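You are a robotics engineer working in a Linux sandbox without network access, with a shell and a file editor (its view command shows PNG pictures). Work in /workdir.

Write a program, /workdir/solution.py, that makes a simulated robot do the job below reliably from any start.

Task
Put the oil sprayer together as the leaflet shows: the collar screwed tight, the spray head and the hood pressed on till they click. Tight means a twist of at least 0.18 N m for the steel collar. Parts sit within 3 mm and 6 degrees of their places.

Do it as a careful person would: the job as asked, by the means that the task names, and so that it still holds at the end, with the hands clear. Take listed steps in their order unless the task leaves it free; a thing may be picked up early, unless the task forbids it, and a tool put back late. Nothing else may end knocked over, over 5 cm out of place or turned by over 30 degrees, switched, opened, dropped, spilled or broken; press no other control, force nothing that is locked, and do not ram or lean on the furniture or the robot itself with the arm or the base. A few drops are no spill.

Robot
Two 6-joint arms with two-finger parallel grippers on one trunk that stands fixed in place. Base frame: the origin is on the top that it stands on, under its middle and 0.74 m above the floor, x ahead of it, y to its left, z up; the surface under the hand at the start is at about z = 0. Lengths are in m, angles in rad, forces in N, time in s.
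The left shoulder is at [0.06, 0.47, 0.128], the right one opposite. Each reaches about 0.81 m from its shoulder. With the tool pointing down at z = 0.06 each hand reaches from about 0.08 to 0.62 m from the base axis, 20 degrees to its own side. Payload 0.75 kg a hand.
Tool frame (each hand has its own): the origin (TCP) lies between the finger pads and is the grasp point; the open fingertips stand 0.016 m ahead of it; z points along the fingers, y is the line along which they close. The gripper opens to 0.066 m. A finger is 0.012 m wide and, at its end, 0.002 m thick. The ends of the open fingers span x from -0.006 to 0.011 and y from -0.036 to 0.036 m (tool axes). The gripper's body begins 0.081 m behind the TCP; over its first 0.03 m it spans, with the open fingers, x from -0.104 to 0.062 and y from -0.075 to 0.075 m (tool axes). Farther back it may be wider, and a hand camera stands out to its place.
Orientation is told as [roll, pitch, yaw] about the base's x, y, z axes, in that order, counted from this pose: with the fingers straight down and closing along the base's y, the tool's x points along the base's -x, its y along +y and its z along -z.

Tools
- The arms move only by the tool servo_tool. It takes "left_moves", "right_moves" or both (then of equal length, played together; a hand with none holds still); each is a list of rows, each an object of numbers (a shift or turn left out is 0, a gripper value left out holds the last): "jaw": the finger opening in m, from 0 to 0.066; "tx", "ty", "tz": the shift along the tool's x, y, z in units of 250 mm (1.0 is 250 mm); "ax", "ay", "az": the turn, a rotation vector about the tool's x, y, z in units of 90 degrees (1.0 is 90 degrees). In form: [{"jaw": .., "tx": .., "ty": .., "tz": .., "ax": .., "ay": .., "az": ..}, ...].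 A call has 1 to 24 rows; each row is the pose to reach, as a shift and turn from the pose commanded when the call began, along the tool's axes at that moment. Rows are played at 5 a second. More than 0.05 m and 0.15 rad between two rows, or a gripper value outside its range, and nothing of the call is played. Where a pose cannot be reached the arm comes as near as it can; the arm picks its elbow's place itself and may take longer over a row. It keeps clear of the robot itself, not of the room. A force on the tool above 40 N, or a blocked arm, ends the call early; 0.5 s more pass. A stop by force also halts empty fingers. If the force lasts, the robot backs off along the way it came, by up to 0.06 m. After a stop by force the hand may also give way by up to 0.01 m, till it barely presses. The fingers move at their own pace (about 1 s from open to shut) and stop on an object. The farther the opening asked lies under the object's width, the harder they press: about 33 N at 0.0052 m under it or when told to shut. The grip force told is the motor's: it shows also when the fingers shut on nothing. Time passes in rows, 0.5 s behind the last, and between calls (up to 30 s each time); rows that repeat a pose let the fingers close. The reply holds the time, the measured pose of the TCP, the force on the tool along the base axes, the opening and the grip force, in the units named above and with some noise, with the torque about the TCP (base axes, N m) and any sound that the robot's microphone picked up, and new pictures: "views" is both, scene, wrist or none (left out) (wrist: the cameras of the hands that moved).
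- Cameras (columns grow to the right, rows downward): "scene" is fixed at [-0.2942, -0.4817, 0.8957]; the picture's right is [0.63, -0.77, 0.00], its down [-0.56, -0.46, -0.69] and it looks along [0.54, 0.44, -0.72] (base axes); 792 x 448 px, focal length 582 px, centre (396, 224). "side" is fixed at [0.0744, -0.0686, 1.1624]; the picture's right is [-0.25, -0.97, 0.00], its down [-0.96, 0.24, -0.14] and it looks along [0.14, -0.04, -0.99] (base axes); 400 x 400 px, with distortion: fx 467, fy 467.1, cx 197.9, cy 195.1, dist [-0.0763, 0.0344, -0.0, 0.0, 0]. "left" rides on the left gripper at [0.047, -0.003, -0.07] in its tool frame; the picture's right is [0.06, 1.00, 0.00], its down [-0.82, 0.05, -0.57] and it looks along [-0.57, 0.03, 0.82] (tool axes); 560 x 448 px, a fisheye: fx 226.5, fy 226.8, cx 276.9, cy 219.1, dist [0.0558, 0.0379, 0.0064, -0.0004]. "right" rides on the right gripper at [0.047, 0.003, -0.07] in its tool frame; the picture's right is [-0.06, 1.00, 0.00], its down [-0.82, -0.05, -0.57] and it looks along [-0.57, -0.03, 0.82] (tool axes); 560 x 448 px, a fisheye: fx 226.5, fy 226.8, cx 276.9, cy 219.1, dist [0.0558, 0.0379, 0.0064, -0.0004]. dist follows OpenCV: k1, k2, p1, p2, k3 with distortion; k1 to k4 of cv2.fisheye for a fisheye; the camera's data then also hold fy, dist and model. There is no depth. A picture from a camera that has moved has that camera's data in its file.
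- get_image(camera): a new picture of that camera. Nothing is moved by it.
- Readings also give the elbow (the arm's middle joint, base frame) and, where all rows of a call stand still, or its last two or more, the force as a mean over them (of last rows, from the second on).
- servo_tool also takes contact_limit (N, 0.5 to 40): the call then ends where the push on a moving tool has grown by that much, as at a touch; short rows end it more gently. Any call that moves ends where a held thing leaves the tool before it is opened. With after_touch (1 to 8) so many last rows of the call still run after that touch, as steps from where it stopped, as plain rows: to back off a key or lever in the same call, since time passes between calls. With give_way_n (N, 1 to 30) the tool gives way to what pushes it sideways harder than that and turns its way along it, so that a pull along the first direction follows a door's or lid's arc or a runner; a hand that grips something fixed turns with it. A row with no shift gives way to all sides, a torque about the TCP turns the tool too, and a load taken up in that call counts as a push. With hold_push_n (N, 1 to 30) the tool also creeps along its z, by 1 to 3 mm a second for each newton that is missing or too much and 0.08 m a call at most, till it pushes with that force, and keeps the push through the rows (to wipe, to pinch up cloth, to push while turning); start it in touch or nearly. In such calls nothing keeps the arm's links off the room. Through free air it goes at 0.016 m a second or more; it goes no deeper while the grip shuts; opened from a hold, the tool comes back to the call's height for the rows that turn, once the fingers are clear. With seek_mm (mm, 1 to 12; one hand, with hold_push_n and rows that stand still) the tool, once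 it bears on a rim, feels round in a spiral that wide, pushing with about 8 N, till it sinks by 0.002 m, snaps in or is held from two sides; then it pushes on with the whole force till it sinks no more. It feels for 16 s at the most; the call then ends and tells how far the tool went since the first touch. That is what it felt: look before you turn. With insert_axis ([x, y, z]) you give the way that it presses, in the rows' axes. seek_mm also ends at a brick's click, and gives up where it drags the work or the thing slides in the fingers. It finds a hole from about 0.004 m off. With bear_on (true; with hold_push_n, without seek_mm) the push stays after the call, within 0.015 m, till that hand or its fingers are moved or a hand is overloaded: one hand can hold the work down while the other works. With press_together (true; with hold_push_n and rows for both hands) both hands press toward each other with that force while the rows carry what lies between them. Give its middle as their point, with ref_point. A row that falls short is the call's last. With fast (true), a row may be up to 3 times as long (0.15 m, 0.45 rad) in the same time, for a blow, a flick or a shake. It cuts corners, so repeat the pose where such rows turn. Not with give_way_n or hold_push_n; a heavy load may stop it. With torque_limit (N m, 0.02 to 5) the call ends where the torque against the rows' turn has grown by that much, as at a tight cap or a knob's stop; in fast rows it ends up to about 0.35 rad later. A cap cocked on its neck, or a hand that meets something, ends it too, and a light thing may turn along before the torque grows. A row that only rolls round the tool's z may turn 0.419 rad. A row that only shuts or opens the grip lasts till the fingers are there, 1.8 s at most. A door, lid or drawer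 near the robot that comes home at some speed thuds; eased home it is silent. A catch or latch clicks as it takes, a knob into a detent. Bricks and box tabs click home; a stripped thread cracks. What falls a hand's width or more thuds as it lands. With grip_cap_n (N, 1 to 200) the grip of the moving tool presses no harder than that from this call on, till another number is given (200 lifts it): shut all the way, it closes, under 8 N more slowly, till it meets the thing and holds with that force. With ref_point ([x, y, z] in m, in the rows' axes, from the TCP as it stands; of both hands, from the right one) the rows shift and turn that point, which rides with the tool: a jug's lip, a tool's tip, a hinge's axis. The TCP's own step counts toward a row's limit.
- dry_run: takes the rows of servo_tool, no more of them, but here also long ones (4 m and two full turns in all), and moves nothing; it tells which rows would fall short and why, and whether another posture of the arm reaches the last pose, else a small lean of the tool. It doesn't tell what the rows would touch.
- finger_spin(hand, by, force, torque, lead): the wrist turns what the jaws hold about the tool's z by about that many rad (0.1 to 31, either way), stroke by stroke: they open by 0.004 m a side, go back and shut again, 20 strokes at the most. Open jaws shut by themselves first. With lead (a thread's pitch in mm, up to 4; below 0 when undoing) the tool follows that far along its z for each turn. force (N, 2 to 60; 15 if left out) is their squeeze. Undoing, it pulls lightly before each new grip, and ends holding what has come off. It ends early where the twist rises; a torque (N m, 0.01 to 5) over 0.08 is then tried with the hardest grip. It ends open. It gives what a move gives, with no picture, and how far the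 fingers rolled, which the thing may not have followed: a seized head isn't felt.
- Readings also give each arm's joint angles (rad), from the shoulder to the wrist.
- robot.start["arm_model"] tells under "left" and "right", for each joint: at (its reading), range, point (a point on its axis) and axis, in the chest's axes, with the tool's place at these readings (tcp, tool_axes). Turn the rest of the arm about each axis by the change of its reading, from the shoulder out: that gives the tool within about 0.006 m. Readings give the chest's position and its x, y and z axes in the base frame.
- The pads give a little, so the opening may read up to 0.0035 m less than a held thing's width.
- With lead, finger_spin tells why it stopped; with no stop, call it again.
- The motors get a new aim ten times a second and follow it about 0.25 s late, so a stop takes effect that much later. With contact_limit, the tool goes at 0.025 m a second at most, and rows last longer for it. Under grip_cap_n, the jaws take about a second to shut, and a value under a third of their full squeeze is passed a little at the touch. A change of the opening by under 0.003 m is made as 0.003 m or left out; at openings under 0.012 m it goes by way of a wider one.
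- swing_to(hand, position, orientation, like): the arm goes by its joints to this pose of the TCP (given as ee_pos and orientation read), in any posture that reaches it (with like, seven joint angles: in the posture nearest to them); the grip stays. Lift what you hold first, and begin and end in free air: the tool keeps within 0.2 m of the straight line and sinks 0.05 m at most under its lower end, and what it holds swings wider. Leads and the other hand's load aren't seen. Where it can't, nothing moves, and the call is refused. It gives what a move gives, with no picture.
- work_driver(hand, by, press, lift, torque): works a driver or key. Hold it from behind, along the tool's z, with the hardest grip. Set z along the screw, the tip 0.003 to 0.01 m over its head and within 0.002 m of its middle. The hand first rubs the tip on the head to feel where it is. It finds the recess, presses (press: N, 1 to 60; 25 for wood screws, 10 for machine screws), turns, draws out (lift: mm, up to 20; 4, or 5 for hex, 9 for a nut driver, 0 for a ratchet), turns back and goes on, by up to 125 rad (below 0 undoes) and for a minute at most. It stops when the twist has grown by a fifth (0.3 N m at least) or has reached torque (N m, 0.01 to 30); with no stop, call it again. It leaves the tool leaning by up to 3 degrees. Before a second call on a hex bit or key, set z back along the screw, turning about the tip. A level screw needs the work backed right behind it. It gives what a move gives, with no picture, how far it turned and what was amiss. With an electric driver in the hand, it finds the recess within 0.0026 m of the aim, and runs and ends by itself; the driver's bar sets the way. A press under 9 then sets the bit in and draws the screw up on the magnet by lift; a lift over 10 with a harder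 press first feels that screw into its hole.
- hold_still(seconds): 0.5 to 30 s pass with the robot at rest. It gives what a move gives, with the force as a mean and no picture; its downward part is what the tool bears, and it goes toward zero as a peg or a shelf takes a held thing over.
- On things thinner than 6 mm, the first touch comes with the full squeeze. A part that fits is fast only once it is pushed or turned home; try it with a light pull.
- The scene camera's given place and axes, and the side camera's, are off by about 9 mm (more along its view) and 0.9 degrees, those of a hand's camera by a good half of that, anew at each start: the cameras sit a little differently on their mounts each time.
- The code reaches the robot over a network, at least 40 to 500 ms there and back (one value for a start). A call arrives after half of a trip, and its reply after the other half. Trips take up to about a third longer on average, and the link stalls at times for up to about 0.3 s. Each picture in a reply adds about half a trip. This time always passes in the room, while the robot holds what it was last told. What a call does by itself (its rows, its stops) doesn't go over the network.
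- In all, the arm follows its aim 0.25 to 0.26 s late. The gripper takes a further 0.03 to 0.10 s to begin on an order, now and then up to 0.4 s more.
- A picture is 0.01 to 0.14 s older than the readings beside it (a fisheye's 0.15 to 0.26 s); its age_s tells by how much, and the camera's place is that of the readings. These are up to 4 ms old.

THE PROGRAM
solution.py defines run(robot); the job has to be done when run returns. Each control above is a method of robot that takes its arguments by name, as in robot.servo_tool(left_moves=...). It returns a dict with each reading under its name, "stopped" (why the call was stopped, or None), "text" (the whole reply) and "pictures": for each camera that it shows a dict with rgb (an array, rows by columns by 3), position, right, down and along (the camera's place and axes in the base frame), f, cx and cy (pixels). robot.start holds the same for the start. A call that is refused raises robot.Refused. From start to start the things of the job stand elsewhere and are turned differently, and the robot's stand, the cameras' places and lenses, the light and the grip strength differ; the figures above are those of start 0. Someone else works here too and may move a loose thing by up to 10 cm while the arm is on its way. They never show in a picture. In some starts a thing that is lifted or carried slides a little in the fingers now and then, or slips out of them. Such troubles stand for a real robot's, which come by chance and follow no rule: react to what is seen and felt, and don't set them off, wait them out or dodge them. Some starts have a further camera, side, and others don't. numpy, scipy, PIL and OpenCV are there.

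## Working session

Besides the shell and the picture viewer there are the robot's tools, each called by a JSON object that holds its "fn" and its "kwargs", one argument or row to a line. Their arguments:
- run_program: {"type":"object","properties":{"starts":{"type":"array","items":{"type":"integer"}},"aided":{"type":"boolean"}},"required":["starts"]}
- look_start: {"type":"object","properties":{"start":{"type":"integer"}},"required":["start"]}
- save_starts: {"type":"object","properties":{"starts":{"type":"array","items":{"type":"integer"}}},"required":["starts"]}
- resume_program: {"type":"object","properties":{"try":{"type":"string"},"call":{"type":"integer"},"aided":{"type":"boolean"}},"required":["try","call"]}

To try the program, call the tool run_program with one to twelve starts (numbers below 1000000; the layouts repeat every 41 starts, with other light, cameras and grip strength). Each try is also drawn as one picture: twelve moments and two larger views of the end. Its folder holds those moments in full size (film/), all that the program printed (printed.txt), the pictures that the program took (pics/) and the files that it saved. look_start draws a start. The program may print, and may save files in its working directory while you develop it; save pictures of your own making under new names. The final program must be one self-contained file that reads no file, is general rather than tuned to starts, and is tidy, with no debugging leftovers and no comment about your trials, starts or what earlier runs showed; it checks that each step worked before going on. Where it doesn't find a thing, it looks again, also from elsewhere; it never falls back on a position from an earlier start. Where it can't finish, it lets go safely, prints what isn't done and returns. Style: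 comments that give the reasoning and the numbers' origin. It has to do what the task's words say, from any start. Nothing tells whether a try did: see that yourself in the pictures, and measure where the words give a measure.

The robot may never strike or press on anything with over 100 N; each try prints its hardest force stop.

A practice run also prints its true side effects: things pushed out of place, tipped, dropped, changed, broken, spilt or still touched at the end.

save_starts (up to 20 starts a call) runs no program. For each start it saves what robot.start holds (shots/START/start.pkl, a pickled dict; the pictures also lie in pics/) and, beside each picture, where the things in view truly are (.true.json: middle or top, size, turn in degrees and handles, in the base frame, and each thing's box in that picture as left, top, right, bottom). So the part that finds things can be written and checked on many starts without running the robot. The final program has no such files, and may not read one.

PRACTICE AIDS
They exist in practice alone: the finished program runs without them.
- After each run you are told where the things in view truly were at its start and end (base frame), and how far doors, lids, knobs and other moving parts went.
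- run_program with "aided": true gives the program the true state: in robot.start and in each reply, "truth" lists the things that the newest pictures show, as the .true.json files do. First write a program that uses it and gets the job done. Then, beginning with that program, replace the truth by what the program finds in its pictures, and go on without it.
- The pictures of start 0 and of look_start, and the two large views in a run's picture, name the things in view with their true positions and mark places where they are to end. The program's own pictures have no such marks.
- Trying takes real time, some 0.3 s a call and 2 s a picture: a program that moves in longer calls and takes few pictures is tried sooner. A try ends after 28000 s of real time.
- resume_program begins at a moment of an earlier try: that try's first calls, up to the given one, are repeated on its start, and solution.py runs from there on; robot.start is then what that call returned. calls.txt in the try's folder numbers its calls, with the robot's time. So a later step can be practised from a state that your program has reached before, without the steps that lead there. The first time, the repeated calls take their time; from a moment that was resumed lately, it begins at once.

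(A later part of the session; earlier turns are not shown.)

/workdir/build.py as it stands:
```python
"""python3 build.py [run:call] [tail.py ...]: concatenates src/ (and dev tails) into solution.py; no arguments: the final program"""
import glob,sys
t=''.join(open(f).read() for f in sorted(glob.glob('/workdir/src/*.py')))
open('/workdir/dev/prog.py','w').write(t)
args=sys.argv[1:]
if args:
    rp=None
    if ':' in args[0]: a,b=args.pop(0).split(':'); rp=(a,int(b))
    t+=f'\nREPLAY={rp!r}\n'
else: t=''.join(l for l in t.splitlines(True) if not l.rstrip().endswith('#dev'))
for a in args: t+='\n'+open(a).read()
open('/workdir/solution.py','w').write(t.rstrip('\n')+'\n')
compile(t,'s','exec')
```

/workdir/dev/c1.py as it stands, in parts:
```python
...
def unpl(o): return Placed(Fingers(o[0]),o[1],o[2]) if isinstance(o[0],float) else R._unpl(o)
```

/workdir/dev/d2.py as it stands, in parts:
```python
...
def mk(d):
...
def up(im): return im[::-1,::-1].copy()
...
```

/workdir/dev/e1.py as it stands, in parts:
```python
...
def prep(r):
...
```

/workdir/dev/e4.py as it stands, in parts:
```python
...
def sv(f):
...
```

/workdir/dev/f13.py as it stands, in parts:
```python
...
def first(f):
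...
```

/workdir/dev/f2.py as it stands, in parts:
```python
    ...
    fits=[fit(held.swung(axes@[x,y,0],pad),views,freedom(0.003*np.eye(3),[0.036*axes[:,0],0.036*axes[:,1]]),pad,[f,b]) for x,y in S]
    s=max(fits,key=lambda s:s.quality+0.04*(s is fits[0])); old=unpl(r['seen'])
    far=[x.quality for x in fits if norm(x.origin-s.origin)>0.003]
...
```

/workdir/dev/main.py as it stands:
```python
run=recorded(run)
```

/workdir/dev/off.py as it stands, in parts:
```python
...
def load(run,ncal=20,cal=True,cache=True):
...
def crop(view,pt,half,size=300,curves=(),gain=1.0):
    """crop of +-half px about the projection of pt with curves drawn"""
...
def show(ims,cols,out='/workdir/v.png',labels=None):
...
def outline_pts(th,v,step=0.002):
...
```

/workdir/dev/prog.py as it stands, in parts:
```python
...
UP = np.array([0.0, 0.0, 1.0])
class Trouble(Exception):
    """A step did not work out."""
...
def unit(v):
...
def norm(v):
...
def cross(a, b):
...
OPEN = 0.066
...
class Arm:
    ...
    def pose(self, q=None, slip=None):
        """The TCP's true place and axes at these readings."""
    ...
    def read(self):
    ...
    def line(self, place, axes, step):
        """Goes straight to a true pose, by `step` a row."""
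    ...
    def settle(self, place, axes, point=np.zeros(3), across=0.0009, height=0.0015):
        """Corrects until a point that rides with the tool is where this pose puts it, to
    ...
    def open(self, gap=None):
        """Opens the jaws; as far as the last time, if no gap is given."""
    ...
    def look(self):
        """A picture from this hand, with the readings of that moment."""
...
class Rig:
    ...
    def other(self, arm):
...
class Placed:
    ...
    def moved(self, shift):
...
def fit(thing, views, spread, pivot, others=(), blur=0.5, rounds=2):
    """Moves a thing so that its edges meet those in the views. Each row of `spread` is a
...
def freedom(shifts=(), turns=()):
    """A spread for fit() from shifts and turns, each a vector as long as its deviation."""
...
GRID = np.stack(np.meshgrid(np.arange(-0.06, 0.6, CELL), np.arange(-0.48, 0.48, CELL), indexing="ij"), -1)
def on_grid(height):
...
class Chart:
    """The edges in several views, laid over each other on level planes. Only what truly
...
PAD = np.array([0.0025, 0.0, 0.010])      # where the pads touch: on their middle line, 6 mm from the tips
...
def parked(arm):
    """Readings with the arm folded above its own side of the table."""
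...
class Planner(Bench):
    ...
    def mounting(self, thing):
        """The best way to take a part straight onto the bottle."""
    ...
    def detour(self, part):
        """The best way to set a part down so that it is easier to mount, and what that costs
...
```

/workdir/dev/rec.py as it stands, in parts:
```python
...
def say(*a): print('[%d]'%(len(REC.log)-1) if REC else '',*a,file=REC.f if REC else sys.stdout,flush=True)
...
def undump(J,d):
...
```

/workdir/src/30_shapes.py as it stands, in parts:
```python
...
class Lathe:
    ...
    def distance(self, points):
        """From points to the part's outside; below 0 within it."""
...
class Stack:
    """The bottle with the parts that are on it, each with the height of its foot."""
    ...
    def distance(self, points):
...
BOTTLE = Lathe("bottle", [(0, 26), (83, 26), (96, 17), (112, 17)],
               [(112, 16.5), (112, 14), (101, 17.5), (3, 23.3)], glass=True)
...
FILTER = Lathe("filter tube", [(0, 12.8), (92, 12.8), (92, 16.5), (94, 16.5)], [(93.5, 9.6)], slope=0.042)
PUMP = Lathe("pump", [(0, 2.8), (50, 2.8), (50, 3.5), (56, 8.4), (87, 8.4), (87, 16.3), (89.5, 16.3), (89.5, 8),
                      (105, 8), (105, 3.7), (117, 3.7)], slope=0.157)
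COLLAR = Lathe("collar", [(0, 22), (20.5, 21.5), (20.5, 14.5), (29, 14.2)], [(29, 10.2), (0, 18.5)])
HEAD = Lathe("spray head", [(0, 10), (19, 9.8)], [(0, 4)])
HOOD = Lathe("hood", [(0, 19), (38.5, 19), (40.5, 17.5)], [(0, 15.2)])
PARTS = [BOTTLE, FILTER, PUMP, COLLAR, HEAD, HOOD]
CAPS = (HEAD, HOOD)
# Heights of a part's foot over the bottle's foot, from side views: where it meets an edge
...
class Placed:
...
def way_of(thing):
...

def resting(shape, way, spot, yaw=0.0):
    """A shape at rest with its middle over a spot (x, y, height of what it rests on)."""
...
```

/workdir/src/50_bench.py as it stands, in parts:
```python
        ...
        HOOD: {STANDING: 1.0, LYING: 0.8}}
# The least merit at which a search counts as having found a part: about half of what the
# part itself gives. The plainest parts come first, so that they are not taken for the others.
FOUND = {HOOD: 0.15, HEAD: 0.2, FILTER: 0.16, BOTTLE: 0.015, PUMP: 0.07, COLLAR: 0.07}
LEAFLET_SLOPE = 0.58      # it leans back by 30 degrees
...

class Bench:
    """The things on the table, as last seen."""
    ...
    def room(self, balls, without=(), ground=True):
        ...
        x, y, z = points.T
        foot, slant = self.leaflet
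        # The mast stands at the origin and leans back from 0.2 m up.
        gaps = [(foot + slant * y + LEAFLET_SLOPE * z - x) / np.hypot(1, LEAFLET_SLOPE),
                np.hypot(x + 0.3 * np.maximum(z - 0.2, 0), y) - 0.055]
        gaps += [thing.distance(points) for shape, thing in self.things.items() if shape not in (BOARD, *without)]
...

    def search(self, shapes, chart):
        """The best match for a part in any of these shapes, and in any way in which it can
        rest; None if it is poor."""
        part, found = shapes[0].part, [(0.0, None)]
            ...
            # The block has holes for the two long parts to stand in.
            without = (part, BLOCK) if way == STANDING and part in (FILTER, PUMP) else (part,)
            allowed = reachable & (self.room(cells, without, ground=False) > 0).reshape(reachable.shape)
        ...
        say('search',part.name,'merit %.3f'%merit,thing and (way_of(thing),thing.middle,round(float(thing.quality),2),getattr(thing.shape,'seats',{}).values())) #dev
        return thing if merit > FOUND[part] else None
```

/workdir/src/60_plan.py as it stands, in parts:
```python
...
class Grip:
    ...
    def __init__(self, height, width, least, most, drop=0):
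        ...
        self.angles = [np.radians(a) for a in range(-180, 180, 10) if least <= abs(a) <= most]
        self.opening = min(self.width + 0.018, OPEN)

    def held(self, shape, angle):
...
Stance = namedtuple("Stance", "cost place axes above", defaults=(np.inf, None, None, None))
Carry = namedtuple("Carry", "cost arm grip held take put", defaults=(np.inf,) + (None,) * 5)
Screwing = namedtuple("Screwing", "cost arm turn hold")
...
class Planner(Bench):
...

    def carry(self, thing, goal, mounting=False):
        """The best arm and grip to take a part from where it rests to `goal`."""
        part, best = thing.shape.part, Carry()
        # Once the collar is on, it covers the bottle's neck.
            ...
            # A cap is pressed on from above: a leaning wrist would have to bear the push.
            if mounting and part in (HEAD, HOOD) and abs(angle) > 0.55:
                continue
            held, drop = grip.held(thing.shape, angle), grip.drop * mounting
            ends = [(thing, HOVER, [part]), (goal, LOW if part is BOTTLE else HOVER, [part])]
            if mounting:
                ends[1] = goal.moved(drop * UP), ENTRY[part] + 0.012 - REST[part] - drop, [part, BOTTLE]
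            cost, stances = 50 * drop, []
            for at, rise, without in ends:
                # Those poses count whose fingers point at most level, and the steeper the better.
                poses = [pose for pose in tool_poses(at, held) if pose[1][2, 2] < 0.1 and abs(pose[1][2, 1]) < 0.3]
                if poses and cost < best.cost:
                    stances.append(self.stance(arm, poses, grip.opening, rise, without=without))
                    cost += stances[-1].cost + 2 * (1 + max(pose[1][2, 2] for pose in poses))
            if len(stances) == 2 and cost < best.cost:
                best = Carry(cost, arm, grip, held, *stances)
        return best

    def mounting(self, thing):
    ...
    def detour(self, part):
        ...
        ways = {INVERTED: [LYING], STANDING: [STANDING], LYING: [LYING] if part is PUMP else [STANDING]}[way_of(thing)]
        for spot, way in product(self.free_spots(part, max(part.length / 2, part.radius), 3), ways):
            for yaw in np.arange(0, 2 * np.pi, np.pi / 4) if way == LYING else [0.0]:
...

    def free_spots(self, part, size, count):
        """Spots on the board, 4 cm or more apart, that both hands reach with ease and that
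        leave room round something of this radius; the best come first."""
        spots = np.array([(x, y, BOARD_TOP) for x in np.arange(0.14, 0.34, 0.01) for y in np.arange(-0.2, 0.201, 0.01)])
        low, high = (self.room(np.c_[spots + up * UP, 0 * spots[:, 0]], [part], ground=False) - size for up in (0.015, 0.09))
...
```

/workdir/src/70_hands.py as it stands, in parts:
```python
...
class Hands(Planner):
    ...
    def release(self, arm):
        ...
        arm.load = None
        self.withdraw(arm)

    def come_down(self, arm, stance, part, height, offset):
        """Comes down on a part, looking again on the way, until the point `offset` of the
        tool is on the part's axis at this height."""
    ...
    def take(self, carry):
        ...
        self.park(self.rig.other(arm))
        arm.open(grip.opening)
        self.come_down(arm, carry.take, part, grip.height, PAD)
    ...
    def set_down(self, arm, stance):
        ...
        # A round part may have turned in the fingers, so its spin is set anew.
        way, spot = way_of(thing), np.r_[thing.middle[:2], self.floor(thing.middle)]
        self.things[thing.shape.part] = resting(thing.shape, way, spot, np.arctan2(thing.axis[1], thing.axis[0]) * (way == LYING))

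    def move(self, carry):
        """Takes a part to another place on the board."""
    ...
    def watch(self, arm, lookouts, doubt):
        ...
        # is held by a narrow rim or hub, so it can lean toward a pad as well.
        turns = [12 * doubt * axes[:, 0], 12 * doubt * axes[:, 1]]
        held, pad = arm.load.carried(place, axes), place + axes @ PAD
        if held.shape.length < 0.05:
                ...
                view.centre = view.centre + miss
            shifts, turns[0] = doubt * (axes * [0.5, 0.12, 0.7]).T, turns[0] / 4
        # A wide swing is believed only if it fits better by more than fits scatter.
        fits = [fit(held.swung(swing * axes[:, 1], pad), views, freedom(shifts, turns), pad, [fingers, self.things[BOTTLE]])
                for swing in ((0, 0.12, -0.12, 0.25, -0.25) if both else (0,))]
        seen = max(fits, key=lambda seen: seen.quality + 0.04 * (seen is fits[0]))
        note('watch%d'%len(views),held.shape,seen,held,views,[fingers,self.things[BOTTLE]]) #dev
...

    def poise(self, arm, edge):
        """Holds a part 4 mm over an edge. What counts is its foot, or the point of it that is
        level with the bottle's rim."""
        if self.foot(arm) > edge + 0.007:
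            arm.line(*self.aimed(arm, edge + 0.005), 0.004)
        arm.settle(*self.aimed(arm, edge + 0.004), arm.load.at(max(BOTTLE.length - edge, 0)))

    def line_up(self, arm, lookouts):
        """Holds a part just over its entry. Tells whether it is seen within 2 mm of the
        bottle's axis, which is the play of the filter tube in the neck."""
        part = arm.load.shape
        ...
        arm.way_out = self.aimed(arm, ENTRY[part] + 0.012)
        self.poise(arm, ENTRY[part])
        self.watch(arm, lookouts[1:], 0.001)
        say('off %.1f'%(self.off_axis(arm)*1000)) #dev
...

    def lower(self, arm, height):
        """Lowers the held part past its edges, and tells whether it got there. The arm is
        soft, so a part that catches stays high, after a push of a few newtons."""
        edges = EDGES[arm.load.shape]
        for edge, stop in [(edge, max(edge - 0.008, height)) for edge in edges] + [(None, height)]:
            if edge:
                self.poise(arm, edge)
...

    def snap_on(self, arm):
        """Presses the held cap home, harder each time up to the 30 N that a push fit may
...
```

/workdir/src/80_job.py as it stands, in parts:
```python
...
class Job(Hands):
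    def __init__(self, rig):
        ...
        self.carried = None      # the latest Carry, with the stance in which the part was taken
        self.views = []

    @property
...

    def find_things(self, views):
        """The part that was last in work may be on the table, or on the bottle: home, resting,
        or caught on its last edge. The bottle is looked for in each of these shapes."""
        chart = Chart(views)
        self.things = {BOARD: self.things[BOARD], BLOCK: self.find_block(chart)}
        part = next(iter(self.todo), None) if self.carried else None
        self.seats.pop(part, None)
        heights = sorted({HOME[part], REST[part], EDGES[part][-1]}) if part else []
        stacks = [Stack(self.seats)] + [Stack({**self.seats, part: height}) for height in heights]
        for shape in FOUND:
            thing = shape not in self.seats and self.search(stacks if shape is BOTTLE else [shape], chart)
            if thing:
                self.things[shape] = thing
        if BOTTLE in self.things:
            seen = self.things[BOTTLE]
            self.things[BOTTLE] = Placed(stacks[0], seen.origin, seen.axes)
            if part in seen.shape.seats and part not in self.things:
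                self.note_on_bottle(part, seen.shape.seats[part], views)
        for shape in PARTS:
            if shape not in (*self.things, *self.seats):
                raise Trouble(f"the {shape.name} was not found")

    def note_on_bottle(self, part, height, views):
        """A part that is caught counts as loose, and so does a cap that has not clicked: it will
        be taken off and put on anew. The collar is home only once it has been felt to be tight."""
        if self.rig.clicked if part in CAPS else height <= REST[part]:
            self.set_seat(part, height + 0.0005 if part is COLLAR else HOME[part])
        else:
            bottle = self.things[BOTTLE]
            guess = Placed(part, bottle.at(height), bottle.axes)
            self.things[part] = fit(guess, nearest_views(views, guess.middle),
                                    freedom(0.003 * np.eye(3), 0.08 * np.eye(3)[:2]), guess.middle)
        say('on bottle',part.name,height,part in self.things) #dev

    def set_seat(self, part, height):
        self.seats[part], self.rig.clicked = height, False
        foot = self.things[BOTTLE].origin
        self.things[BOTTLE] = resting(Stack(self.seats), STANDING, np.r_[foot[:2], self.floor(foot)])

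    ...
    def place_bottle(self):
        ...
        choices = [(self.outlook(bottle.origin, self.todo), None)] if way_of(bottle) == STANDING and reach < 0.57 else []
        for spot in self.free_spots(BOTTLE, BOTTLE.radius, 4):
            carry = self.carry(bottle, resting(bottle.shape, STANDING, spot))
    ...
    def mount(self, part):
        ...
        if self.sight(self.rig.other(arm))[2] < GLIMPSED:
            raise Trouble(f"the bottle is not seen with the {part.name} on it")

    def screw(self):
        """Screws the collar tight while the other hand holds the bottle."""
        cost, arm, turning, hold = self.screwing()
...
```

View /workdir/v.png

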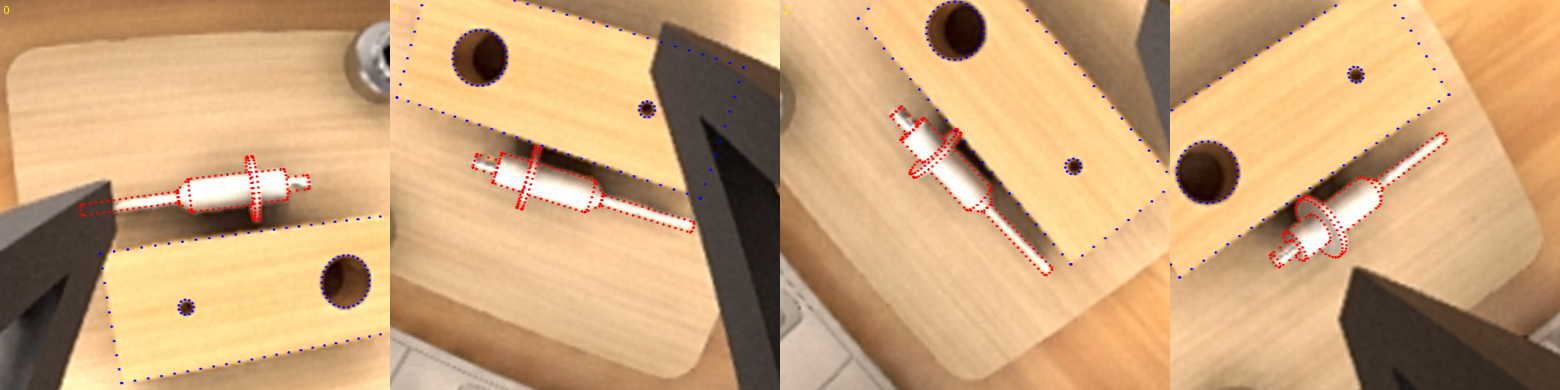

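```bash
cd /workdir && python3 - <<'E'
def sub(p,*pairs):
    t=open(p).read()
    for a,b in zip(pairs[::2],pairs[1::2]):
        assert t.count(a)==1,(p,a,t.count(a)); t=t.replace(a,b)
    open(p,'w').write(t)
sub('src/60_plan.py',
'''        self.opening = min(self.width + 0.018, OPEN)
''','',
'''Carry = namedtuple("Carry", "cost arm grip held take put", defaults=(np.inf,) + (None,) * 5)''',
'''Carry = namedtuple("Carry", "cost arm grip opening held take put", defaults=(np.inf,) + (None,) * 6)''',
'''    def carry(self, thing, goal, mounting=False):
        """The best arm and grip to take a part from where it rests to `goal`."""
''','''    def carry(self, thing, goal, mounting=False, cramped=False):
        """The best arm and grip to take a part from where it rests to `goal`. If it is too
        cramped there for any, the jaws open less and the hand may tip to a side."""
''',
'''            held, drop = grip.held(thing.shape, angle), grip.drop * mounting
''','''            held, drop = grip.held(thing.shape, angle), grip.drop * mounting
            opening, tip = min(grip.width + (0.008 if cramped else 0.018), OPEN), 0.75 if cramped else 0.3
''',
'''            cost, stances = 50 * drop, []''','''            cost, stances = 50 * drop + 4 * cramped, []''',
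'''abs(pose[1][2, 1]) < 0.3]''','''abs(pose[1][2, 1]) < tip]''',
'''self.stance(arm, poses, grip.opening, rise''','''self.stance(arm, poses, opening, rise''',
'''                best = Carry(cost, arm, grip, held, *stances)
        return best
''','''                best = Carry(cost, arm, grip, opening, held, *stances)
        return best if best.arm or cramped else self.carry(thing, goal, mounting, True)
''')
sub('src/70_hands.py',
'arm.open(grip.opening)','arm.open(carry.opening)',
'''        turns = [12 * doubt * axes[:, 0], 12 * doubt * axes[:, 1]]
''','''        turns, leans = [12 * doubt * axes[:, 0], 12 * doubt * axes[:, 1]], (0, 0.12, -0.12)
''',
'''            shifts, turns[0] = doubt * (axes * [0.5, 0.12, 0.7]).T, turns[0] / 4
''','''            shifts, turns[0], leans = doubt * (axes * [0.5, 0.12, 0.7]).T, turns[0] / 4, (0,)
''',
'''        fits = [fit(held.swung(swing * axes[:, 1], pad), views, freedom(shifts, turns), pad, [fingers, self.things[BOTTLE]])
                for swing in ((0, 0.12, -0.12, 0.25, -0.25) if both else (0,))]
''','''        swings = product(leans, (0, 0.12, -0.12, 0.25, -0.25), [0]) if both else [(0, 0, 0)]
        fits = [fit(held.swung(axes @ swing, pad), views, freedom(shifts, turns), pad, [fingers, self.things[BOTTLE]])
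                for swing in swings]
''',
'''    def poise(self, arm, edge):
        """Holds a part 4 mm over an edge. What counts is its foot, or the point of it that is
        level with the bottle's rim."""
        if self.foot(arm) > edge + 0.007:
            arm.line(*self.aimed(arm, edge + 0.005), 0.004)
        arm.settle(*self.aimed(arm, edge + 0.004), arm.load.at(max(BOTTLE.length - edge, 0)))
''','''    def sink(self, arm, height):
        """Lowers the held part to this height, and tells whether it got there. The arm is soft,
        so a part that catches stays high; stages of 16 mm keep its push under 20 N."""
        stop = np.inf
        while stop > height and self.foot(arm) > height + 0.002:
            stop = max(self.foot(arm) - 0.016, height)
            arm.line(*self.aimed(arm, stop), 0.0035)
            say('lower %.3f'%stop,np.round(self.things[BOTTLE].local(arm.load.carried(*arm.pose()).origin)*1000,1),arm.force) #dev
            if self.foot(arm) > stop + 0.005:
                return False
        return True

    def poise(self, arm, edge):
        """Holds a part 4 mm over an edge, and tells whether it got there. What counts is its
        foot, or the point of it that is level with the bottle's rim."""
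        there = self.sink(arm, edge + 0.005)
        if there:
            arm.settle(*self.aimed(arm, edge + 0.004), arm.load.at(max(BOTTLE.length - edge, 0)))
            say('poised',np.round(self.things[BOTTLE].local(arm.load.carried(*arm.pose()).origin)*1000,1)) #dev
        return there
''',
'''        """Holds a part just over its entry. Tells whether it is seen within 2 mm of the
        bottle's axis, which is the play of the filter tube in the neck."""''',
'''        """Holds a part just over its entry. Tells whether it is seen within 2 mm of the
        bottle's axis; if it is farther off, the two looks disagree."""''',
'''        self.poise(arm, ENTRY[part])
        self.watch(''','''        self.poise(arm, ENTRY[part])
        self.watch(''')
t=open('src/70_hands.py').read()
a=t.index('    def lower(self'); b=t.index('    def snap_on')
t=t[:a]+'''    def lower(self, arm, height):
        """Lowers the held part past each of its edges, and tells whether it got down to this height."""
        return (all(self.poise(arm, edge) and self.sink(arm, max(edge - 0.008, height)) for edge in EDGES[arm.load.shape])
                and self.sink(arm, height))

'''+t[b:]
t=t.replace('''    def move(self, carry):''','''    def put_back(self, arm):
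        """Sets the held part down the way up that it was, on a free spot if there is one. It
        may have swung in the fingers, so the hand's old pose is only the last resort."""
        was = self.carried.held.carried(self.carried.take.place, self.carried.take.axes)
        goals = [resting(was.shape, way_of(was), spot, yaw_of(was)) for spot in self.free_spots(was.shape.part, 3)]
        stances = [self.stance(arm, tool_poses(goal, arm.load), arm.opening) for goal in goals]
        self.withdraw(arm)
        self.park(self.rig.other(arm))
        self.set_down(arm, cheapest(stances + [self.carried.take._replace(cost=20)]))

    def move(self, carry):''')
t=t.replace('''        way, spot = way_of(thing), np.r_[thing.middle[:2], self.floor(thing.middle)]
        self.things[thing.shape.part] = resting(thing.shape, way, spot, np.arctan2(thing.axis[1], thing.axis[0]) * (way == LYING))
''','''        spot = np.r_[thing.middle[:2], self.floor(thing.middle)]
        self.things[thing.shape.part] = resting(thing.shape, way_of(thing), spot, yaw_of(thing))
''')
open('src/70_hands.py','w').write(t)
sub('src/30_shapes.py','def resting(','''def yaw_of(thing):
    return np.arctan2(thing.axis[1], thing.axis[0]) if way_of(thing) == LYING else 0.0


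def resting(''')
sub('src/60_plan.py',
'self.free_spots(part, max(part.length / 2, part.radius), 3)','self.free_spots(part, 3)',
'''    def free_spots(self, part, size, count):
        """Spots on the board, 4 cm or more apart, that both hands reach with ease and that
        leave room round something of this radius; the best come first."""
''','''    def free_spots(self, part, count):
        """Spots on the board, 4 cm or more apart, that both hands reach with ease and that
        leave room round the standing bottle, or round any other part even if it lies; the
        best come first."""
        size = part.radius if part is BOTTLE else max(part.length / 2, part.radius)
''')
sub('src/50_bench.py',
'''# The least merit at which a search counts as having found a part: about half of what the
# part itself gives. The plainest parts come first, so that they are not taken for the others.
FOUND = {HOOD: 0.15, HEAD: 0.2, FILTER: 0.16, BOTTLE: 0.015, PUMP: 0.07, COLLAR: 0.07}''',
'''# The least merit at which a search counts as having found a part: about half of what the
# part itself gives. The plainest parts come first, so that they are not taken for the others.
FOUND = {HOOD: 0.15, HEAD: 0.2, FILTER: 0.16, BOTTLE: 0.015, PUMP: 0.07, COLLAR: 0.07}''',
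'''class Bench:''','''def filter_shows(bottle, views):
    """The votes of the views for the filter tube's bore in the bottle's mouth. That is a fifth as
    bright as what lies round it, while the empty mouth and the pump are about as bright."""
    return np.sum(darkness(Placed(BOTTLE, bottle.origin, bottle.axes), 0.004, 0.022, views) - 0.7)


class Bench:''',
'''    def search(self, shapes, chart):
        """The best match for a part in any of these shapes, and in any way in which it can
        rest; None if it is poor."""''','''    def search(self, shapes, chart, least):
        """Notes the best match for a part in any of these shapes, and in any way in which it
        can rest, if it has this merit at least."""''',
'''        foot, slant = self.leaflet
        reachable = np.all([norm(GRID - arm.shoulder[:2]) > 0.15 for arm in self.rig.arms], 0)
        reachable &= GRID[..., 0] < foot + slant * GRID[..., 1] - 0.005
''','''        foot, slant = self.leaflet
        reachable = np.all([norm(GRID - arm.shoulder[:2]) > 0.15 for arm in self.rig.arms]
                           + [GRID[..., 0] > 0, GRID[..., 0] < foot + slant * GRID[..., 1] - 0.005], 0)
''',
'''        return thing if merit > FOUND[part] else None''','''        if merit > least:
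            self.things[part] = thing''')
t=open('src/80_job.py').read()
a=t.index('    def find_things'); b=t.index('    def note_on_bottle')
t=t[:a]+'''    def find_things(self, views):
        """The part that was last in work may be on the table, or on the bottle: home, resting,
        or caught on its last edge. The bottle is looked for in each of these shapes."""
        self.things = {BOARD: self.things[BOARD], BLOCK: self.find_block(Chart(views))}
        chart = Chart(views, self.chart)
        part = next(iter(self.todo), None) if self.carried else None
        self.seats.pop(part, None)
        heights = sorted({HOME[part], REST[part], EDGES[part][-1]}) if part else []
        stacks = [Stack(self.seats)] + [Stack({**self.seats, part: height}) for height in heights]
        for shape, least in FOUND.items():
            if shape not in self.seats:
                self.search(stacks if shape is BOTTLE else [shape], chart, least)
        if part and BOTTLE in self.things:
            seen = self.things[BOTTLE]
            self.things[BOTTLE] = Placed(stacks[0], seen.origin, seen.axes)
            if self.mouth_votes(part, views) > 0 if part in INNER else part in seen.shape.seats and part not in self.things:
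                self.things.pop(part, None)
                self.note_on_bottle(part, seen.shape.seats.get(part, REST[part]), views)
            elif part not in self.things:
                # A part that has fallen over shows less well, and all others are ruled out by now.
                self.search([part], chart, 0.3 * FOUND[part])
        for shape in PARTS:
            if shape not in (*self.things, *self.seats):
                raise Trouble(f"the {shape.name} was not found")
        if not self.chart:
            self.chart = chart
            chart.bare = np.all([self.things[shape].distance(on_grid(self.things[shape].middle[2])) > 0.015
                                 for shape in PARTS], 0).reshape(GRID.shape[:2])

    def mouth_votes(self, part, views):
        """The votes of the views for the filter tube or the pump being the last thing put into
        the bottle. The tube's bore is a fifth as bright as what lies round the bottle's
        mouth, while the empty mouth and the pump are about as bright as that."""
        bottle = Placed(BOTTLE, self.things[BOTTLE].origin, self.things[BOTTLE].axes)
        say('mouth',part.name,np.round(darkness(bottle, 0.004, 0.022, views),2)) #dev
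        return np.sum(darkness(bottle, 0.004, 0.022, views) - 0.7) * (1 if part is FILTER else -1)

'''+t[b:]
open('src/80_job.py','w').write(t)
sub('src/50_bench.py','''def filter_shows(bottle, views):
    """The votes of the views for the filter tube's bore in the bottle's mouth. That is a fifth as
    bright as what lies round it, while the empty mouth and the pump are about as bright."""
    return np.sum(darkness(Placed(BOTTLE, bottle.origin, bottle.axes), 0.004, 0.022, views) - 0.7)


''','')
sub('src/30_shapes.py','CAPS = (HEAD, HOOD)','INNER, CAPS = (FILTER, PUMP), (HEAD, HOOD)')
sub('src/50_bench.py','part in (FILTER, PUMP) else','part in INNER else')
sub('src/60_plan.py','part in (HEAD, HOOD) and','part in CAPS and')
sub('src/80_job.py',
'''        self.views = []
''','''        self.views = []          # those for the calibration
        self.chart = None        # that of the first survey that showed all parts
''',
'self.free_spots(BOTTLE, BOTTLE.radius, 4)','self.free_spots(BOTTLE, 4)',
'''            raise Trouble(f"the bottle is not seen with the {part.name} on it")
''','''            raise Trouble(f"the bottle is not seen with the {part.name} on it")
        if part in INNER and self.mouth_votes(part, [arm.look()]) < 0:
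            raise Trouble(f"the {part.name} is not seen in the bottle")
''',
'''                self.withdraw(arm)
                self.park(self.rig.other(arm))
                self.set_down(arm, self.carried.take)
''','''                self.put_back(arm)
''')
E
grep -n "def mount" -A26 src/80_job.py
```

```text
117:    def mount(self, part):
118-        """Takes a part from the table and puts it on the bottle."""
119-        carry = self.mounting(self.things[part])
120-        for _ in range(3):
121-            cost, first = self.detour(part) if carry.cost > 6 else (np.inf, None)
122-            if cost < carry.cost:
123-                self.move(first)
124-                carry = self.mounting(self.things[part])
125-        if carry.cost == np.inf:
126-            raise Trouble(f"the {part.name} cannot be taken where it is")
127-        arm = carry.arm
128-        say('mount',part.name,'cost %.1f'%carry.cost,arm.name,carry.grip.height,carry.held.axis) #dev
129-        self.take(carry)
130-        self.rig.clicked = False
131-        self.insert(arm, REST[part] + carry.grip.drop, self.bring(carry))
132-        self.set_seat(part, HOME[part] if part in CAPS else REST[part])
133-        self.release(arm)
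134-        if self.sight(self.rig.other(arm))[2] < GLIMPSED:
135-            raise Trouble(f"the bottle is not seen with the {part.name} on it")
136-        if part in INNER and self.mouth_votes(part, [arm.look()]) < 0:
137-            raise Trouble(f"the {part.name} is not seen in the bottle")
138-
139-    def screw(self):
140-        """Screws the collar tight while the other hand holds the bottle."""
141-        cost, arm, turning, hold = self.screwing()
142-        if cost == np.inf:
143-            raise Trouble("there is no room to hold the bottle")
```

```bash
cd /workdir && cat > dev/sub.py <<'E'
def sub(p,*pairs):
    t=open('/workdir/'+p).read()
    for a,b in zip(pairs[::2],pairs[1::2]):
        assert t.count(a)==1,(p,a,t.count(a)); t=t.replace(a,b)
    open('/workdir/'+p,'w').write(t)
E
cd dev && python3 - <<'E'
from sub import sub
sub('src/80_job.py',
'''            if self.mouth_votes(part, views) > 0 if part in INNER else part in seen.shape.seats and part not in self.things:
                self.things.pop(part, None)
                self.note_on_bottle(part, seen.shape.seats.get(part, REST[part]), views)
            elif part not in self.things:
''','''            on_it = self.mouth_votes(part, views) > 0 if part in INNER else part in seen.shape.seats
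            if on_it and part not in self.things:
                self.note_on_bottle(part, seen.shape.seats.get(part, REST[part]), views)
            elif part not in self.things:
''',
'''[arm.look()]) < 0:
''','''[arm.look()]) < 0:
            del self.seats[part]
''')
E
cd .. && python3 build.py dev/rec.py dev/main.py && cd dev && cat > f17.py <<'E'
from f13 import *
prog.say=lambda *a:None
d,J,views=sv('sv/126_121.pkl'); R.undump(J,d['after'])
for a in J.rig.arms: a.q=parked(a)
import time; t=time.time()
def sh(c): return 'none' if not c.arm else '%.1f %s h%.0f open %.0f held %s take z %s y %s'%(c.cost,c.arm.name,c.grip.height*1000,c.opening*1000,c.held.axis,c.take.axes[:,2],c.take.axes[:,1])
print(sh(J.mounting(J.things[PUMP])),time.time()-t); c,k=J.detour(PUMP); print(c,sh(k),time.time()-t)
p=J.things[PUMP]
for dx in (-0.002,-0.004,-0.0052):
    J.things[PUMP]=p.moved(np.array([dx,0,0])); c,k=J.detour(PUMP); print(dx,sh(J.mounting(J.things[PUMP])),'\n  ',c,sh(k))
d,J,views=sv('sv/125_166.pkl'); J.carried=1; J.chart=first('sv/125_166.pkl'); prog.say=print; J.find_things(views); print(J.seats)
for a in J.rig.arms: a.q=parked(a)
print(sh(J.mounting(J.things[FILTER]))); c,k=J.detour(FILTER); print(c,sh(k))
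E
python3 f17.py; sed -i 's/s.quality+0.04\*(s is fits\[0\])/s.quality/' f2.py; python3 f2.py | awk '{print}' | cut -c1-130 | awk '{split($0,a,"foot moves \\["); split(a[2],b," "); x=b[1]+0; y=b[2]+0; if (x*x+y*y>2) print}'
```

```text
11.8 left h99 open 24 held [-0.9397  0.     -0.342 ] take z [-0.4629  0.2244 -0.8575] y [ 0.8631 -0.1063 -0.4937] 0.4236750602722168
14.141458498889385 11.2 left h99 open 24 held [-0.9848  0.     -0.1736] take z [-0.4909  0.0528 -0.8696] y [ 0.8631 -0.1063 -0.4937] 15.651565790176392
-0.002 13.0 left h99 open 24 held [-0.9397  0.     -0.342 ] take z [-0.4629  0.2244 -0.8575] y [ 0.8631 -0.1063 -0.4937] 
   15.29296388094141 12.4 left h99 open 24 held [-0.9848  0.     -0.1736] take z [-0.4909  0.0528 -0.8696] y [ 0.8631 -0.1063 -0.4937]
-0.004 15.3 left h99 open 24 held [-0.9848  0.     -0.1736] take z [-0.694   0.0839 -0.715 ] y [ 0.7032 -0.1338 -0.6983] 
   17.558128382234468 14.6 left h99 open 24 held [-0.9848  0.     -0.1736] take z [-0.694   0.0839 -0.715 ] y [ 0.7032 -0.1338 -0.6983]
-0.0052 17.9 left h99 open 24 held [-0.9848  0.     -0.1736] take z [-0.694   0.0839 -0.715 ] y [ 0.7032 -0.1338 -0.6983] 
   20.1041133959154 17.2 left h99 open 24 held [-0.9848  0.     -0.1736] take z [-0.694   0.0839 -0.715 ] y [ 0.7032 -0.1338 -0.6983]
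search hood merit 0.519 ('standing', array([ 0.4344, -0.1973,  0.033 ]), 0.47, dict_values([]))
search spray head merit 0.678 ('standing', array([ 0.194 , -0.1079,  0.0103]), 0.52, dict_values([]))
search filter tube merit 0.075 ('lying', array([ 0.2608, -0.1835,  0.0269]), 0.13, dict_values([]))
search bottle merit 0.065 ('standing', array([ 0.2513, -0.0416,  0.0693]), 0.11, dict_values([0.0, 0.02]))
search pump merit 0.143 ('lying', array([0.415 , 0.2076, 0.0242]), 0.26, dict_values([]))
search collar merit 0.152 ('standing', array([ 0.4598, -0.0327,  0.0279]), 0.23, dict_values([]))
mouth filter tube [-0.02 -0.08  0.11  0.12 -0.07 -0.07  0.16  0.08]
search filter tube merit 0.075 ('lying', array([ 0.2608, -0.1835,  0.0269]), 0.13, dict_values([]))
{}
6.1 right h68 open 43 held [ 0.9848  0.     -0.1736] take z [ 0.0092 -0.1167 -0.9931] y [0.9972 0.0751 0.0004]
9.745076257793778 8.4 right h68 open 43 held [-1.  0. -0.] take z [ 0.2543  0.0745 -0.9642] y [-0.9642 -0.0577 -0.2588]
122 82 filt 0.20 -> 0.25 (other 0.21) [0.28, 0.19] foot moves [-3.   2.5  0.4] tilt [-3.7 -0.1 -0. ] gap 29.6 0.4s
122 99 filt 0.22 -> 0.25 (other 0.19) [0.17, 0.31] foot moves [-1.9  1.1  0. ] tilt [-1.2  0.9 -0. ] gap 29.5 0.4s
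125 85 filt 0.14 -> 0.23 (other 0.16) [0.24, 0.2] foot moves [-4.4 14.1 -0.2] tilt [-7.7 -0.6 -0. ] gap 28.9 0.4s
125 99 filt 0.13 -> 0.20 (other 0.15) [0.13, 0.25] foot moves [-5.7 14.   2.8] tilt [-7.2 -6.9  1. ] gap 28.7 0.4s
125 113 filt 0.16 -> 0.23 (other 0.18) [0.24, 0.18] foot moves [-4.1 10.4  1.7] tilt [-6.9 -6.1  0.9] gap 28.7 0.4s
128 145 filt 0.19 -> 0.29 (other 0.19) [0.24, 0.29] foot moves [ 0.3 -1.7 -0.4] tilt [-1.8 -0.3 -0. ] gap 29.3 0.4s
107 81 filt 0.16 -> 0.22 (other 0.19) [0.19, 0.2] foot moves [-1.2 -1.5 -0.6] tilt [-0.2 -0.7  0. ] gap 29.2 0.5s
112 79 filt 0.18 -> 0.20 (other 0.14) [0.16, 0.21] foot moves [-1.6  0.5  0.1] tilt [-1.1  1.8  0.2] gap 31.5 0.5s
113 84 filt 0.18 -> 0.23 (other 0.18) [0.24, 0.21] foot moves [-1.7  0.8 -0.1] tilt [ 0.9  0.7 -0.3] gap 30.7 0.4s
118 81 filt 0.19 -> 0.21 (other 0.15) [0.21, 0.2] foot moves [ 1.4 -0.6 -0.3] tilt [-0.5 -0.4  0.1] gap 30.0 0.4s
121 85 filt 0.15 -> 0.27 (other 0.17) [0.3, 0.21] foot moves [1.3 2.3 1.6] tilt [-1.7  1.   0.3] gap 29.8 0.4s
121 100 filt 0.18 -> 0.25 (other 0.20) [0.29, 0.2] foot moves [2.4 7.6 1.3] tilt [-3.4  4.2  0.5] gap 28.6 0.4s
121 114 filt 0.17 -> 0.31 (other 0.18) [0.3, 0.29] foot moves [2.4 7.4 1. ] tilt [-2.6  3.6  0.4] gap 28.6 0.4s
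121 124 filt 0.15 -> 0.25 (other 0.25) [0.21, 0.28] foot moves [1.3 4.9 3.2] tilt [-3.1  4.5  0.4] gap 28.3 0.4s
121 207 filt 0.15 -> 0.28 (other 0.17) [0.24, 0.31] foot moves [0.7 2.9 0.4] tilt [-3.   0.2  0.5] gap 29.0 0.4s
121 245 pump 0.19 -> 0.22 (other 0.16) [0.26, 0.18] foot moves [ 0.1 -2.   0.2] tilt [-0.6 -2.6  1.1] gap 14.4 0.5s
106 81 filt 0.15 -> 0.19 (other 0.15) [0.28, 0.08] foot moves [ 2.  -3.8  0.3] tilt [1.1 0.1 0. ] gap 28.6 0.4s
106 109 pump 0.19 -> 0.20 (other 0.15) [0.22, 0.19] foot moves [ 0.7 -1.8 -0.4] tilt [-0.5  0.1  0.9] gap 14.4 0.5s
108 91 filt 0.18 -> 0.18 (other 0.16) [0.21, 0.13] foot moves [ 1.5  2.2 -0. ] tilt [-0.8  1.3  0.3] gap 30.7 0.6s
109 80 filt 0.16 -> 0.19 (other 0.18) [0.24, 0.15] foot moves [ 1.1 -3.5  0.2] tilt [ 2.3  0.2 -0.8] gap 30.1 0.5s
110 65 filt 0.19 -> 0.25 (other 0.18) [0.23, 0.27] foot moves [ 0.5 -1.7  0.1] tilt [-0.3 -0.3  0.1] gap 29.4 0.4s
111 138 filt 0.18 -> 0.24 (other 0.17) [0.17, 0.29] foot moves [ 0.4 -2.1  0.5] tilt [ 0.5 -5.2 -0.1] gap 29.7 0.4s
112 83 filt 0.18 -> 0.21 (other 0.16) [0.14, 0.26] foot moves [-1.4  1.1  0.1] tilt [-2.2  0.3  0.4] gap 31.7 0.4s
116 86 filt 0.16 -> 0.20 (other 0.15) [0.27, 0.13] foot moves [ 0.9 -4.2  0. ] tilt [1.3 0.3 0. ] gap 30.0 0.5s
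116 99 filt 0.13 -> 0.17 (other 0.15) [0.05, 0.28] foot moves [ 1.3 -4.3  0.3] tilt [ 1.5 -0.1 -0. ] gap 30.0 0.4s
116 109 filt 0.16 -> 0.19 (other 0.15) [0.21, 0.16] foot moves [ 2.3 -7.6  4.1] tilt [4.4 1.2 0. ] gap 29.1 0.4s
117 85 filt 0.15 -> 0.24 (other 0.16) [0.22, 0.25] foot moves [ 0.4 -2.  -0.3] tilt [-0.1 -0.6  0. ] gap 30.0 0.5s
```

```bash
cd /workdir/dev && cat > f18.py <<'E'
from e1 import *
ims=[];lab=[]
for fn in ('watch27.pkl','watch23.pkl'):
  for r in pickle.load(open(fn,'rb')):
    if len(r['views'])!=2 or (r['start'],r['k']) not in((106,81),(109,80),(116,86),(108,91),(122,82),(116,99)): continue
    f,b,held,views=prep(r); axes=f.axes; pad=f.origin+axes@PAD
    fits=[fit(held.swung(axes@s,pad),views,freedom(0.003*np.eye(3),[0.036*axes[:,0],0.036*axes[:,1]]),pad,[f,b]) for s in product((0,.12,-.12),(0,.12,-.12,.25,-.25),[0])]
    s=max(fits,key=lambda s:s.quality)
    for v in views:
        ims.append(up(crop(v,s.at(0.03),227*0.045/norm(v.centre-s.at(0.03)),390,[np.concatenate(outline_pts(s,v,0.003)),np.concatenate(outline_pts(fits[0],v,0.003))]))); lab.append('%d %d best %.2f first %.2f d %.1f'%(r['start'],r['k'],s.quality,fits[0].quality,norm(s.origin-fits[0].origin)*1000))
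show(ims,4,labels=lab)
E
python3 f18.py
```

```text
(no output)
```

View /workdir/v.png

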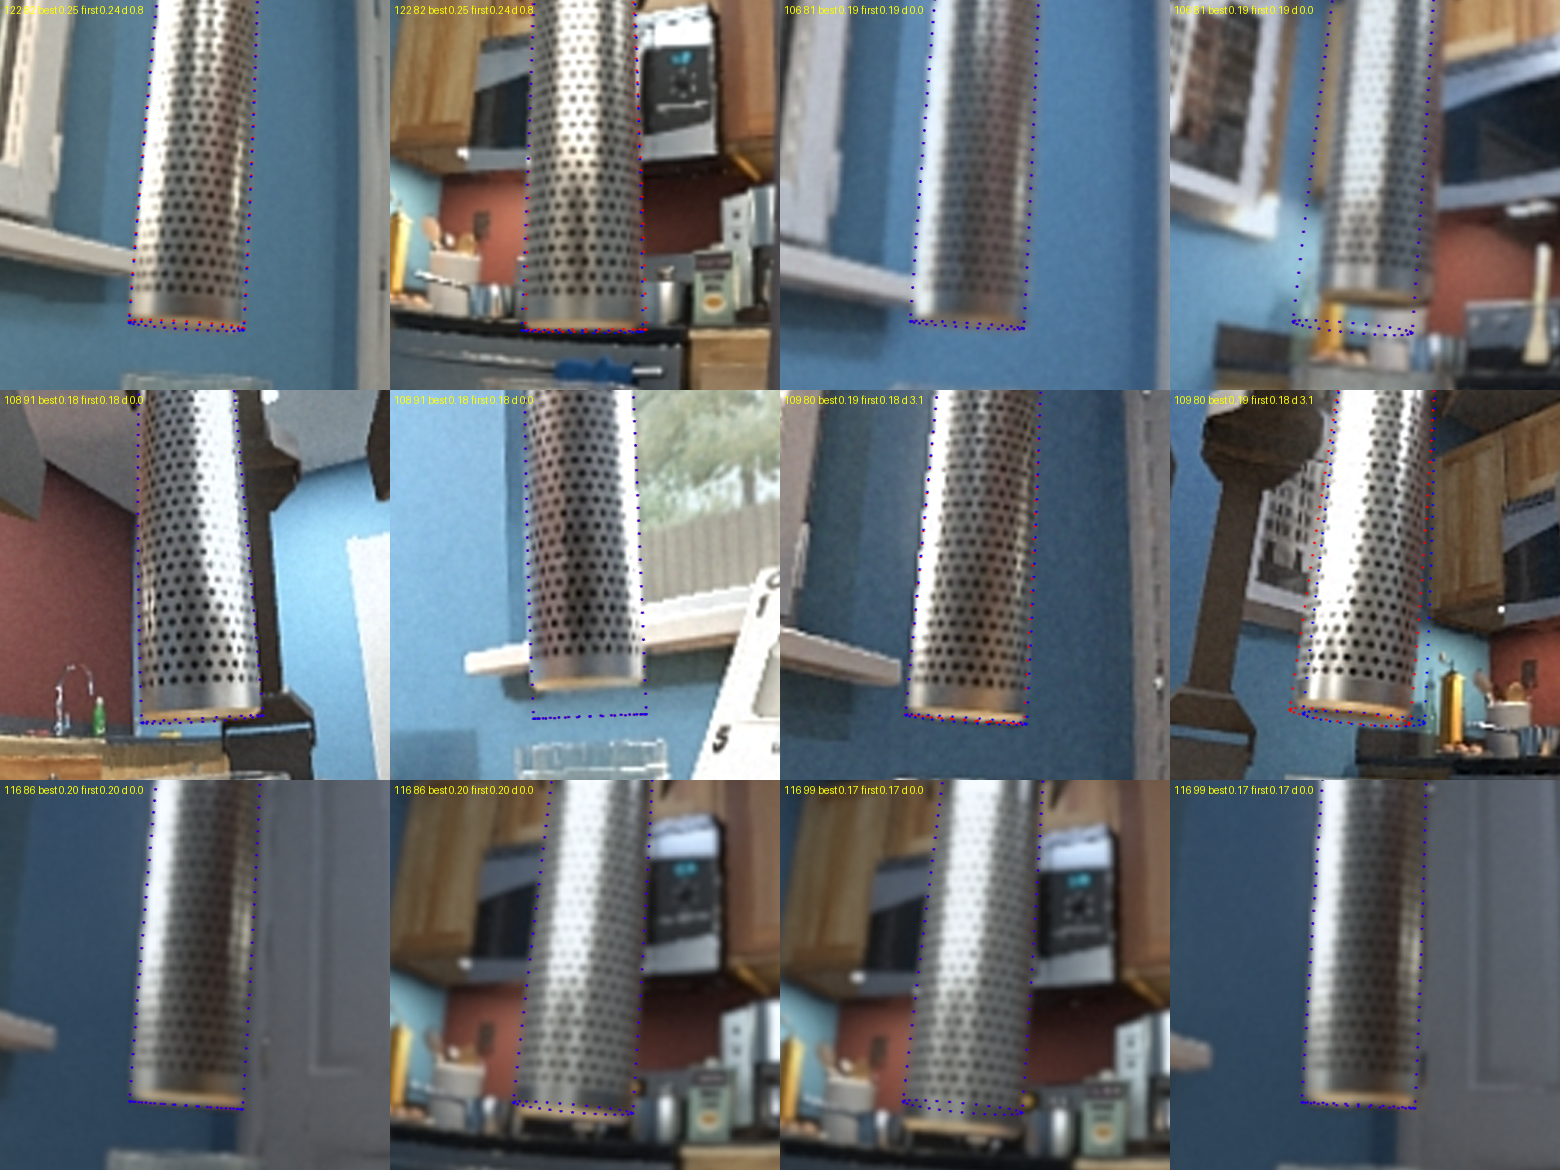

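```bash
cd /workdir/dev && cat > f19.py <<'E'
from e1 import *
S=[]
for fn in ('watch27.pkl','watch26.pkl','watch23.pkl'):
  for r in pickle.load(open(fn,'rb')):
    b=unpl(r['bottle']); f=unpl(r['fingers'])
    for d in r['views']:
        v=mk(d); across=cross(unit((b.origin-v.centre)*[1,1,0]),UP)
        s=fit(b,[v],freedom([0.003*across,0.003*UP]),b.at(b.shape.length),[f]); sh=s.origin-b.origin
        S.append((r['name'],r['start'],d['k'],sh@across*1000,sh[2]*1000,s.quality,v,s,b))
for n in ('filter tube','pump','collar','spray head','hood'):
    X=np.array([s[3:6] for s in S if s[0]==n]); print(n,len(X),'across sd %.1f max %.1f'%(X[:,0].std(),abs(X[:,0]).max()),'z mean %.1f sd %.1f'%(X[:,1].mean(),X[:,1].std()),np.round(np.percentile(X[:,1],[0,3,10,90,97,100]),1),'q',np.round(np.percentile(X[:,2],[0,10,50]),2))
bad=[s for s in S if s[0]=='filter tube' and (abs(s[4])>3.2 or abs(s[3])>3.2)]
print([(s[1],s[2],round(s[3],1),round(s[4],1)) for s in bad])
show([up(crop(v,b.at(0.085),227*0.05/norm(v.centre-b.at(0.085)),390,[np.concatenate(outline_pts(s,v,0.003)),np.concatenate(outline_pts(b,v,0.003))])) for *_,v,s,b in bad[:16]],4,labels=['%d %d %.1f %.1f q%.2f'%s[1:6] for s in bad[:16]])
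E
python3 f19.py
```

```text
filter tube 114 across sd 1.4 max 4.9 z mean 1.8 sd 1.8 [-3.9 -1.8  0.3  3.7  5.4  7.1] q [0.06 0.12 0.17]
pump 78 across sd 1.0 max 2.8 z mean 1.4 sd 1.4 [-1.8 -1.5 -0.6  3.   3.4  4.1] q [0.08 0.11 0.15]
collar 102 across sd 1.4 max 5.6 z mean 1.1 sd 1.5 [-3.2 -1.6 -1.2  3.   3.2  3.5] q [0.09 0.13 0.16]
spray head 75 across sd 1.4 max 4.0 z mean 1.7 sd 1.6 [-3.  -2.  -0.5  3.6  4.1  4.5] q [0.09 0.12 0.15]
hood 75 across sd 1.2 max 3.4 z mean 1.7 sd 1.4 [-2.2 -1.2 -0.2  3.3  3.7  4.6] q [0.06 0.11 0.15]
[(122, 99, np.float64(-0.3), np.float64(3.4)), (123, 80, np.float64(-1.5), np.float64(4.5)), (126, 62, np.float64(-0.8), np.float64(3.7)), (127, 84, np.float64(-1.3), np.float64(5.0)), (112, 79, np.float64(3.3), np.float64(1.4)), (118, 81, np.float64(-0.0), np.float64(3.9)), (118, 84, np.float64(-0.0), np.float64(4.2)), (119, 78, np.float64(-1.3), np.float64(7.1)), (108, 91, np.float64(0.9), np.float64(-3.9)), (109, 76, np.float64(1.7), np.float64(3.2)), (110, 61, np.float64(-0.5), np.float64(3.7)), (110, 65, np.float64(0.7), np.float64(3.3)), (110, 67, np.float64(0.7), np.float64(6.8)), (111, 138, np.float64(-1.4), np.float64(3.4)), (111, 141, np.float64(-1.7), np.float64(3.5)), (112, 90, np.float64(3.2), np.float64(0.6)), (114, 79, np.float64(2.6), np.float64(3.5)), (114, 82, np.float64(-4.9), np.float64(5.7)), (114, 84, np.float64(2.7), np.float64(3.7)), (116, 86, np.float64(1.6), np.float64(4.5)), (116, 95, np.float64(1.6), np.float64(5.6))]
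```

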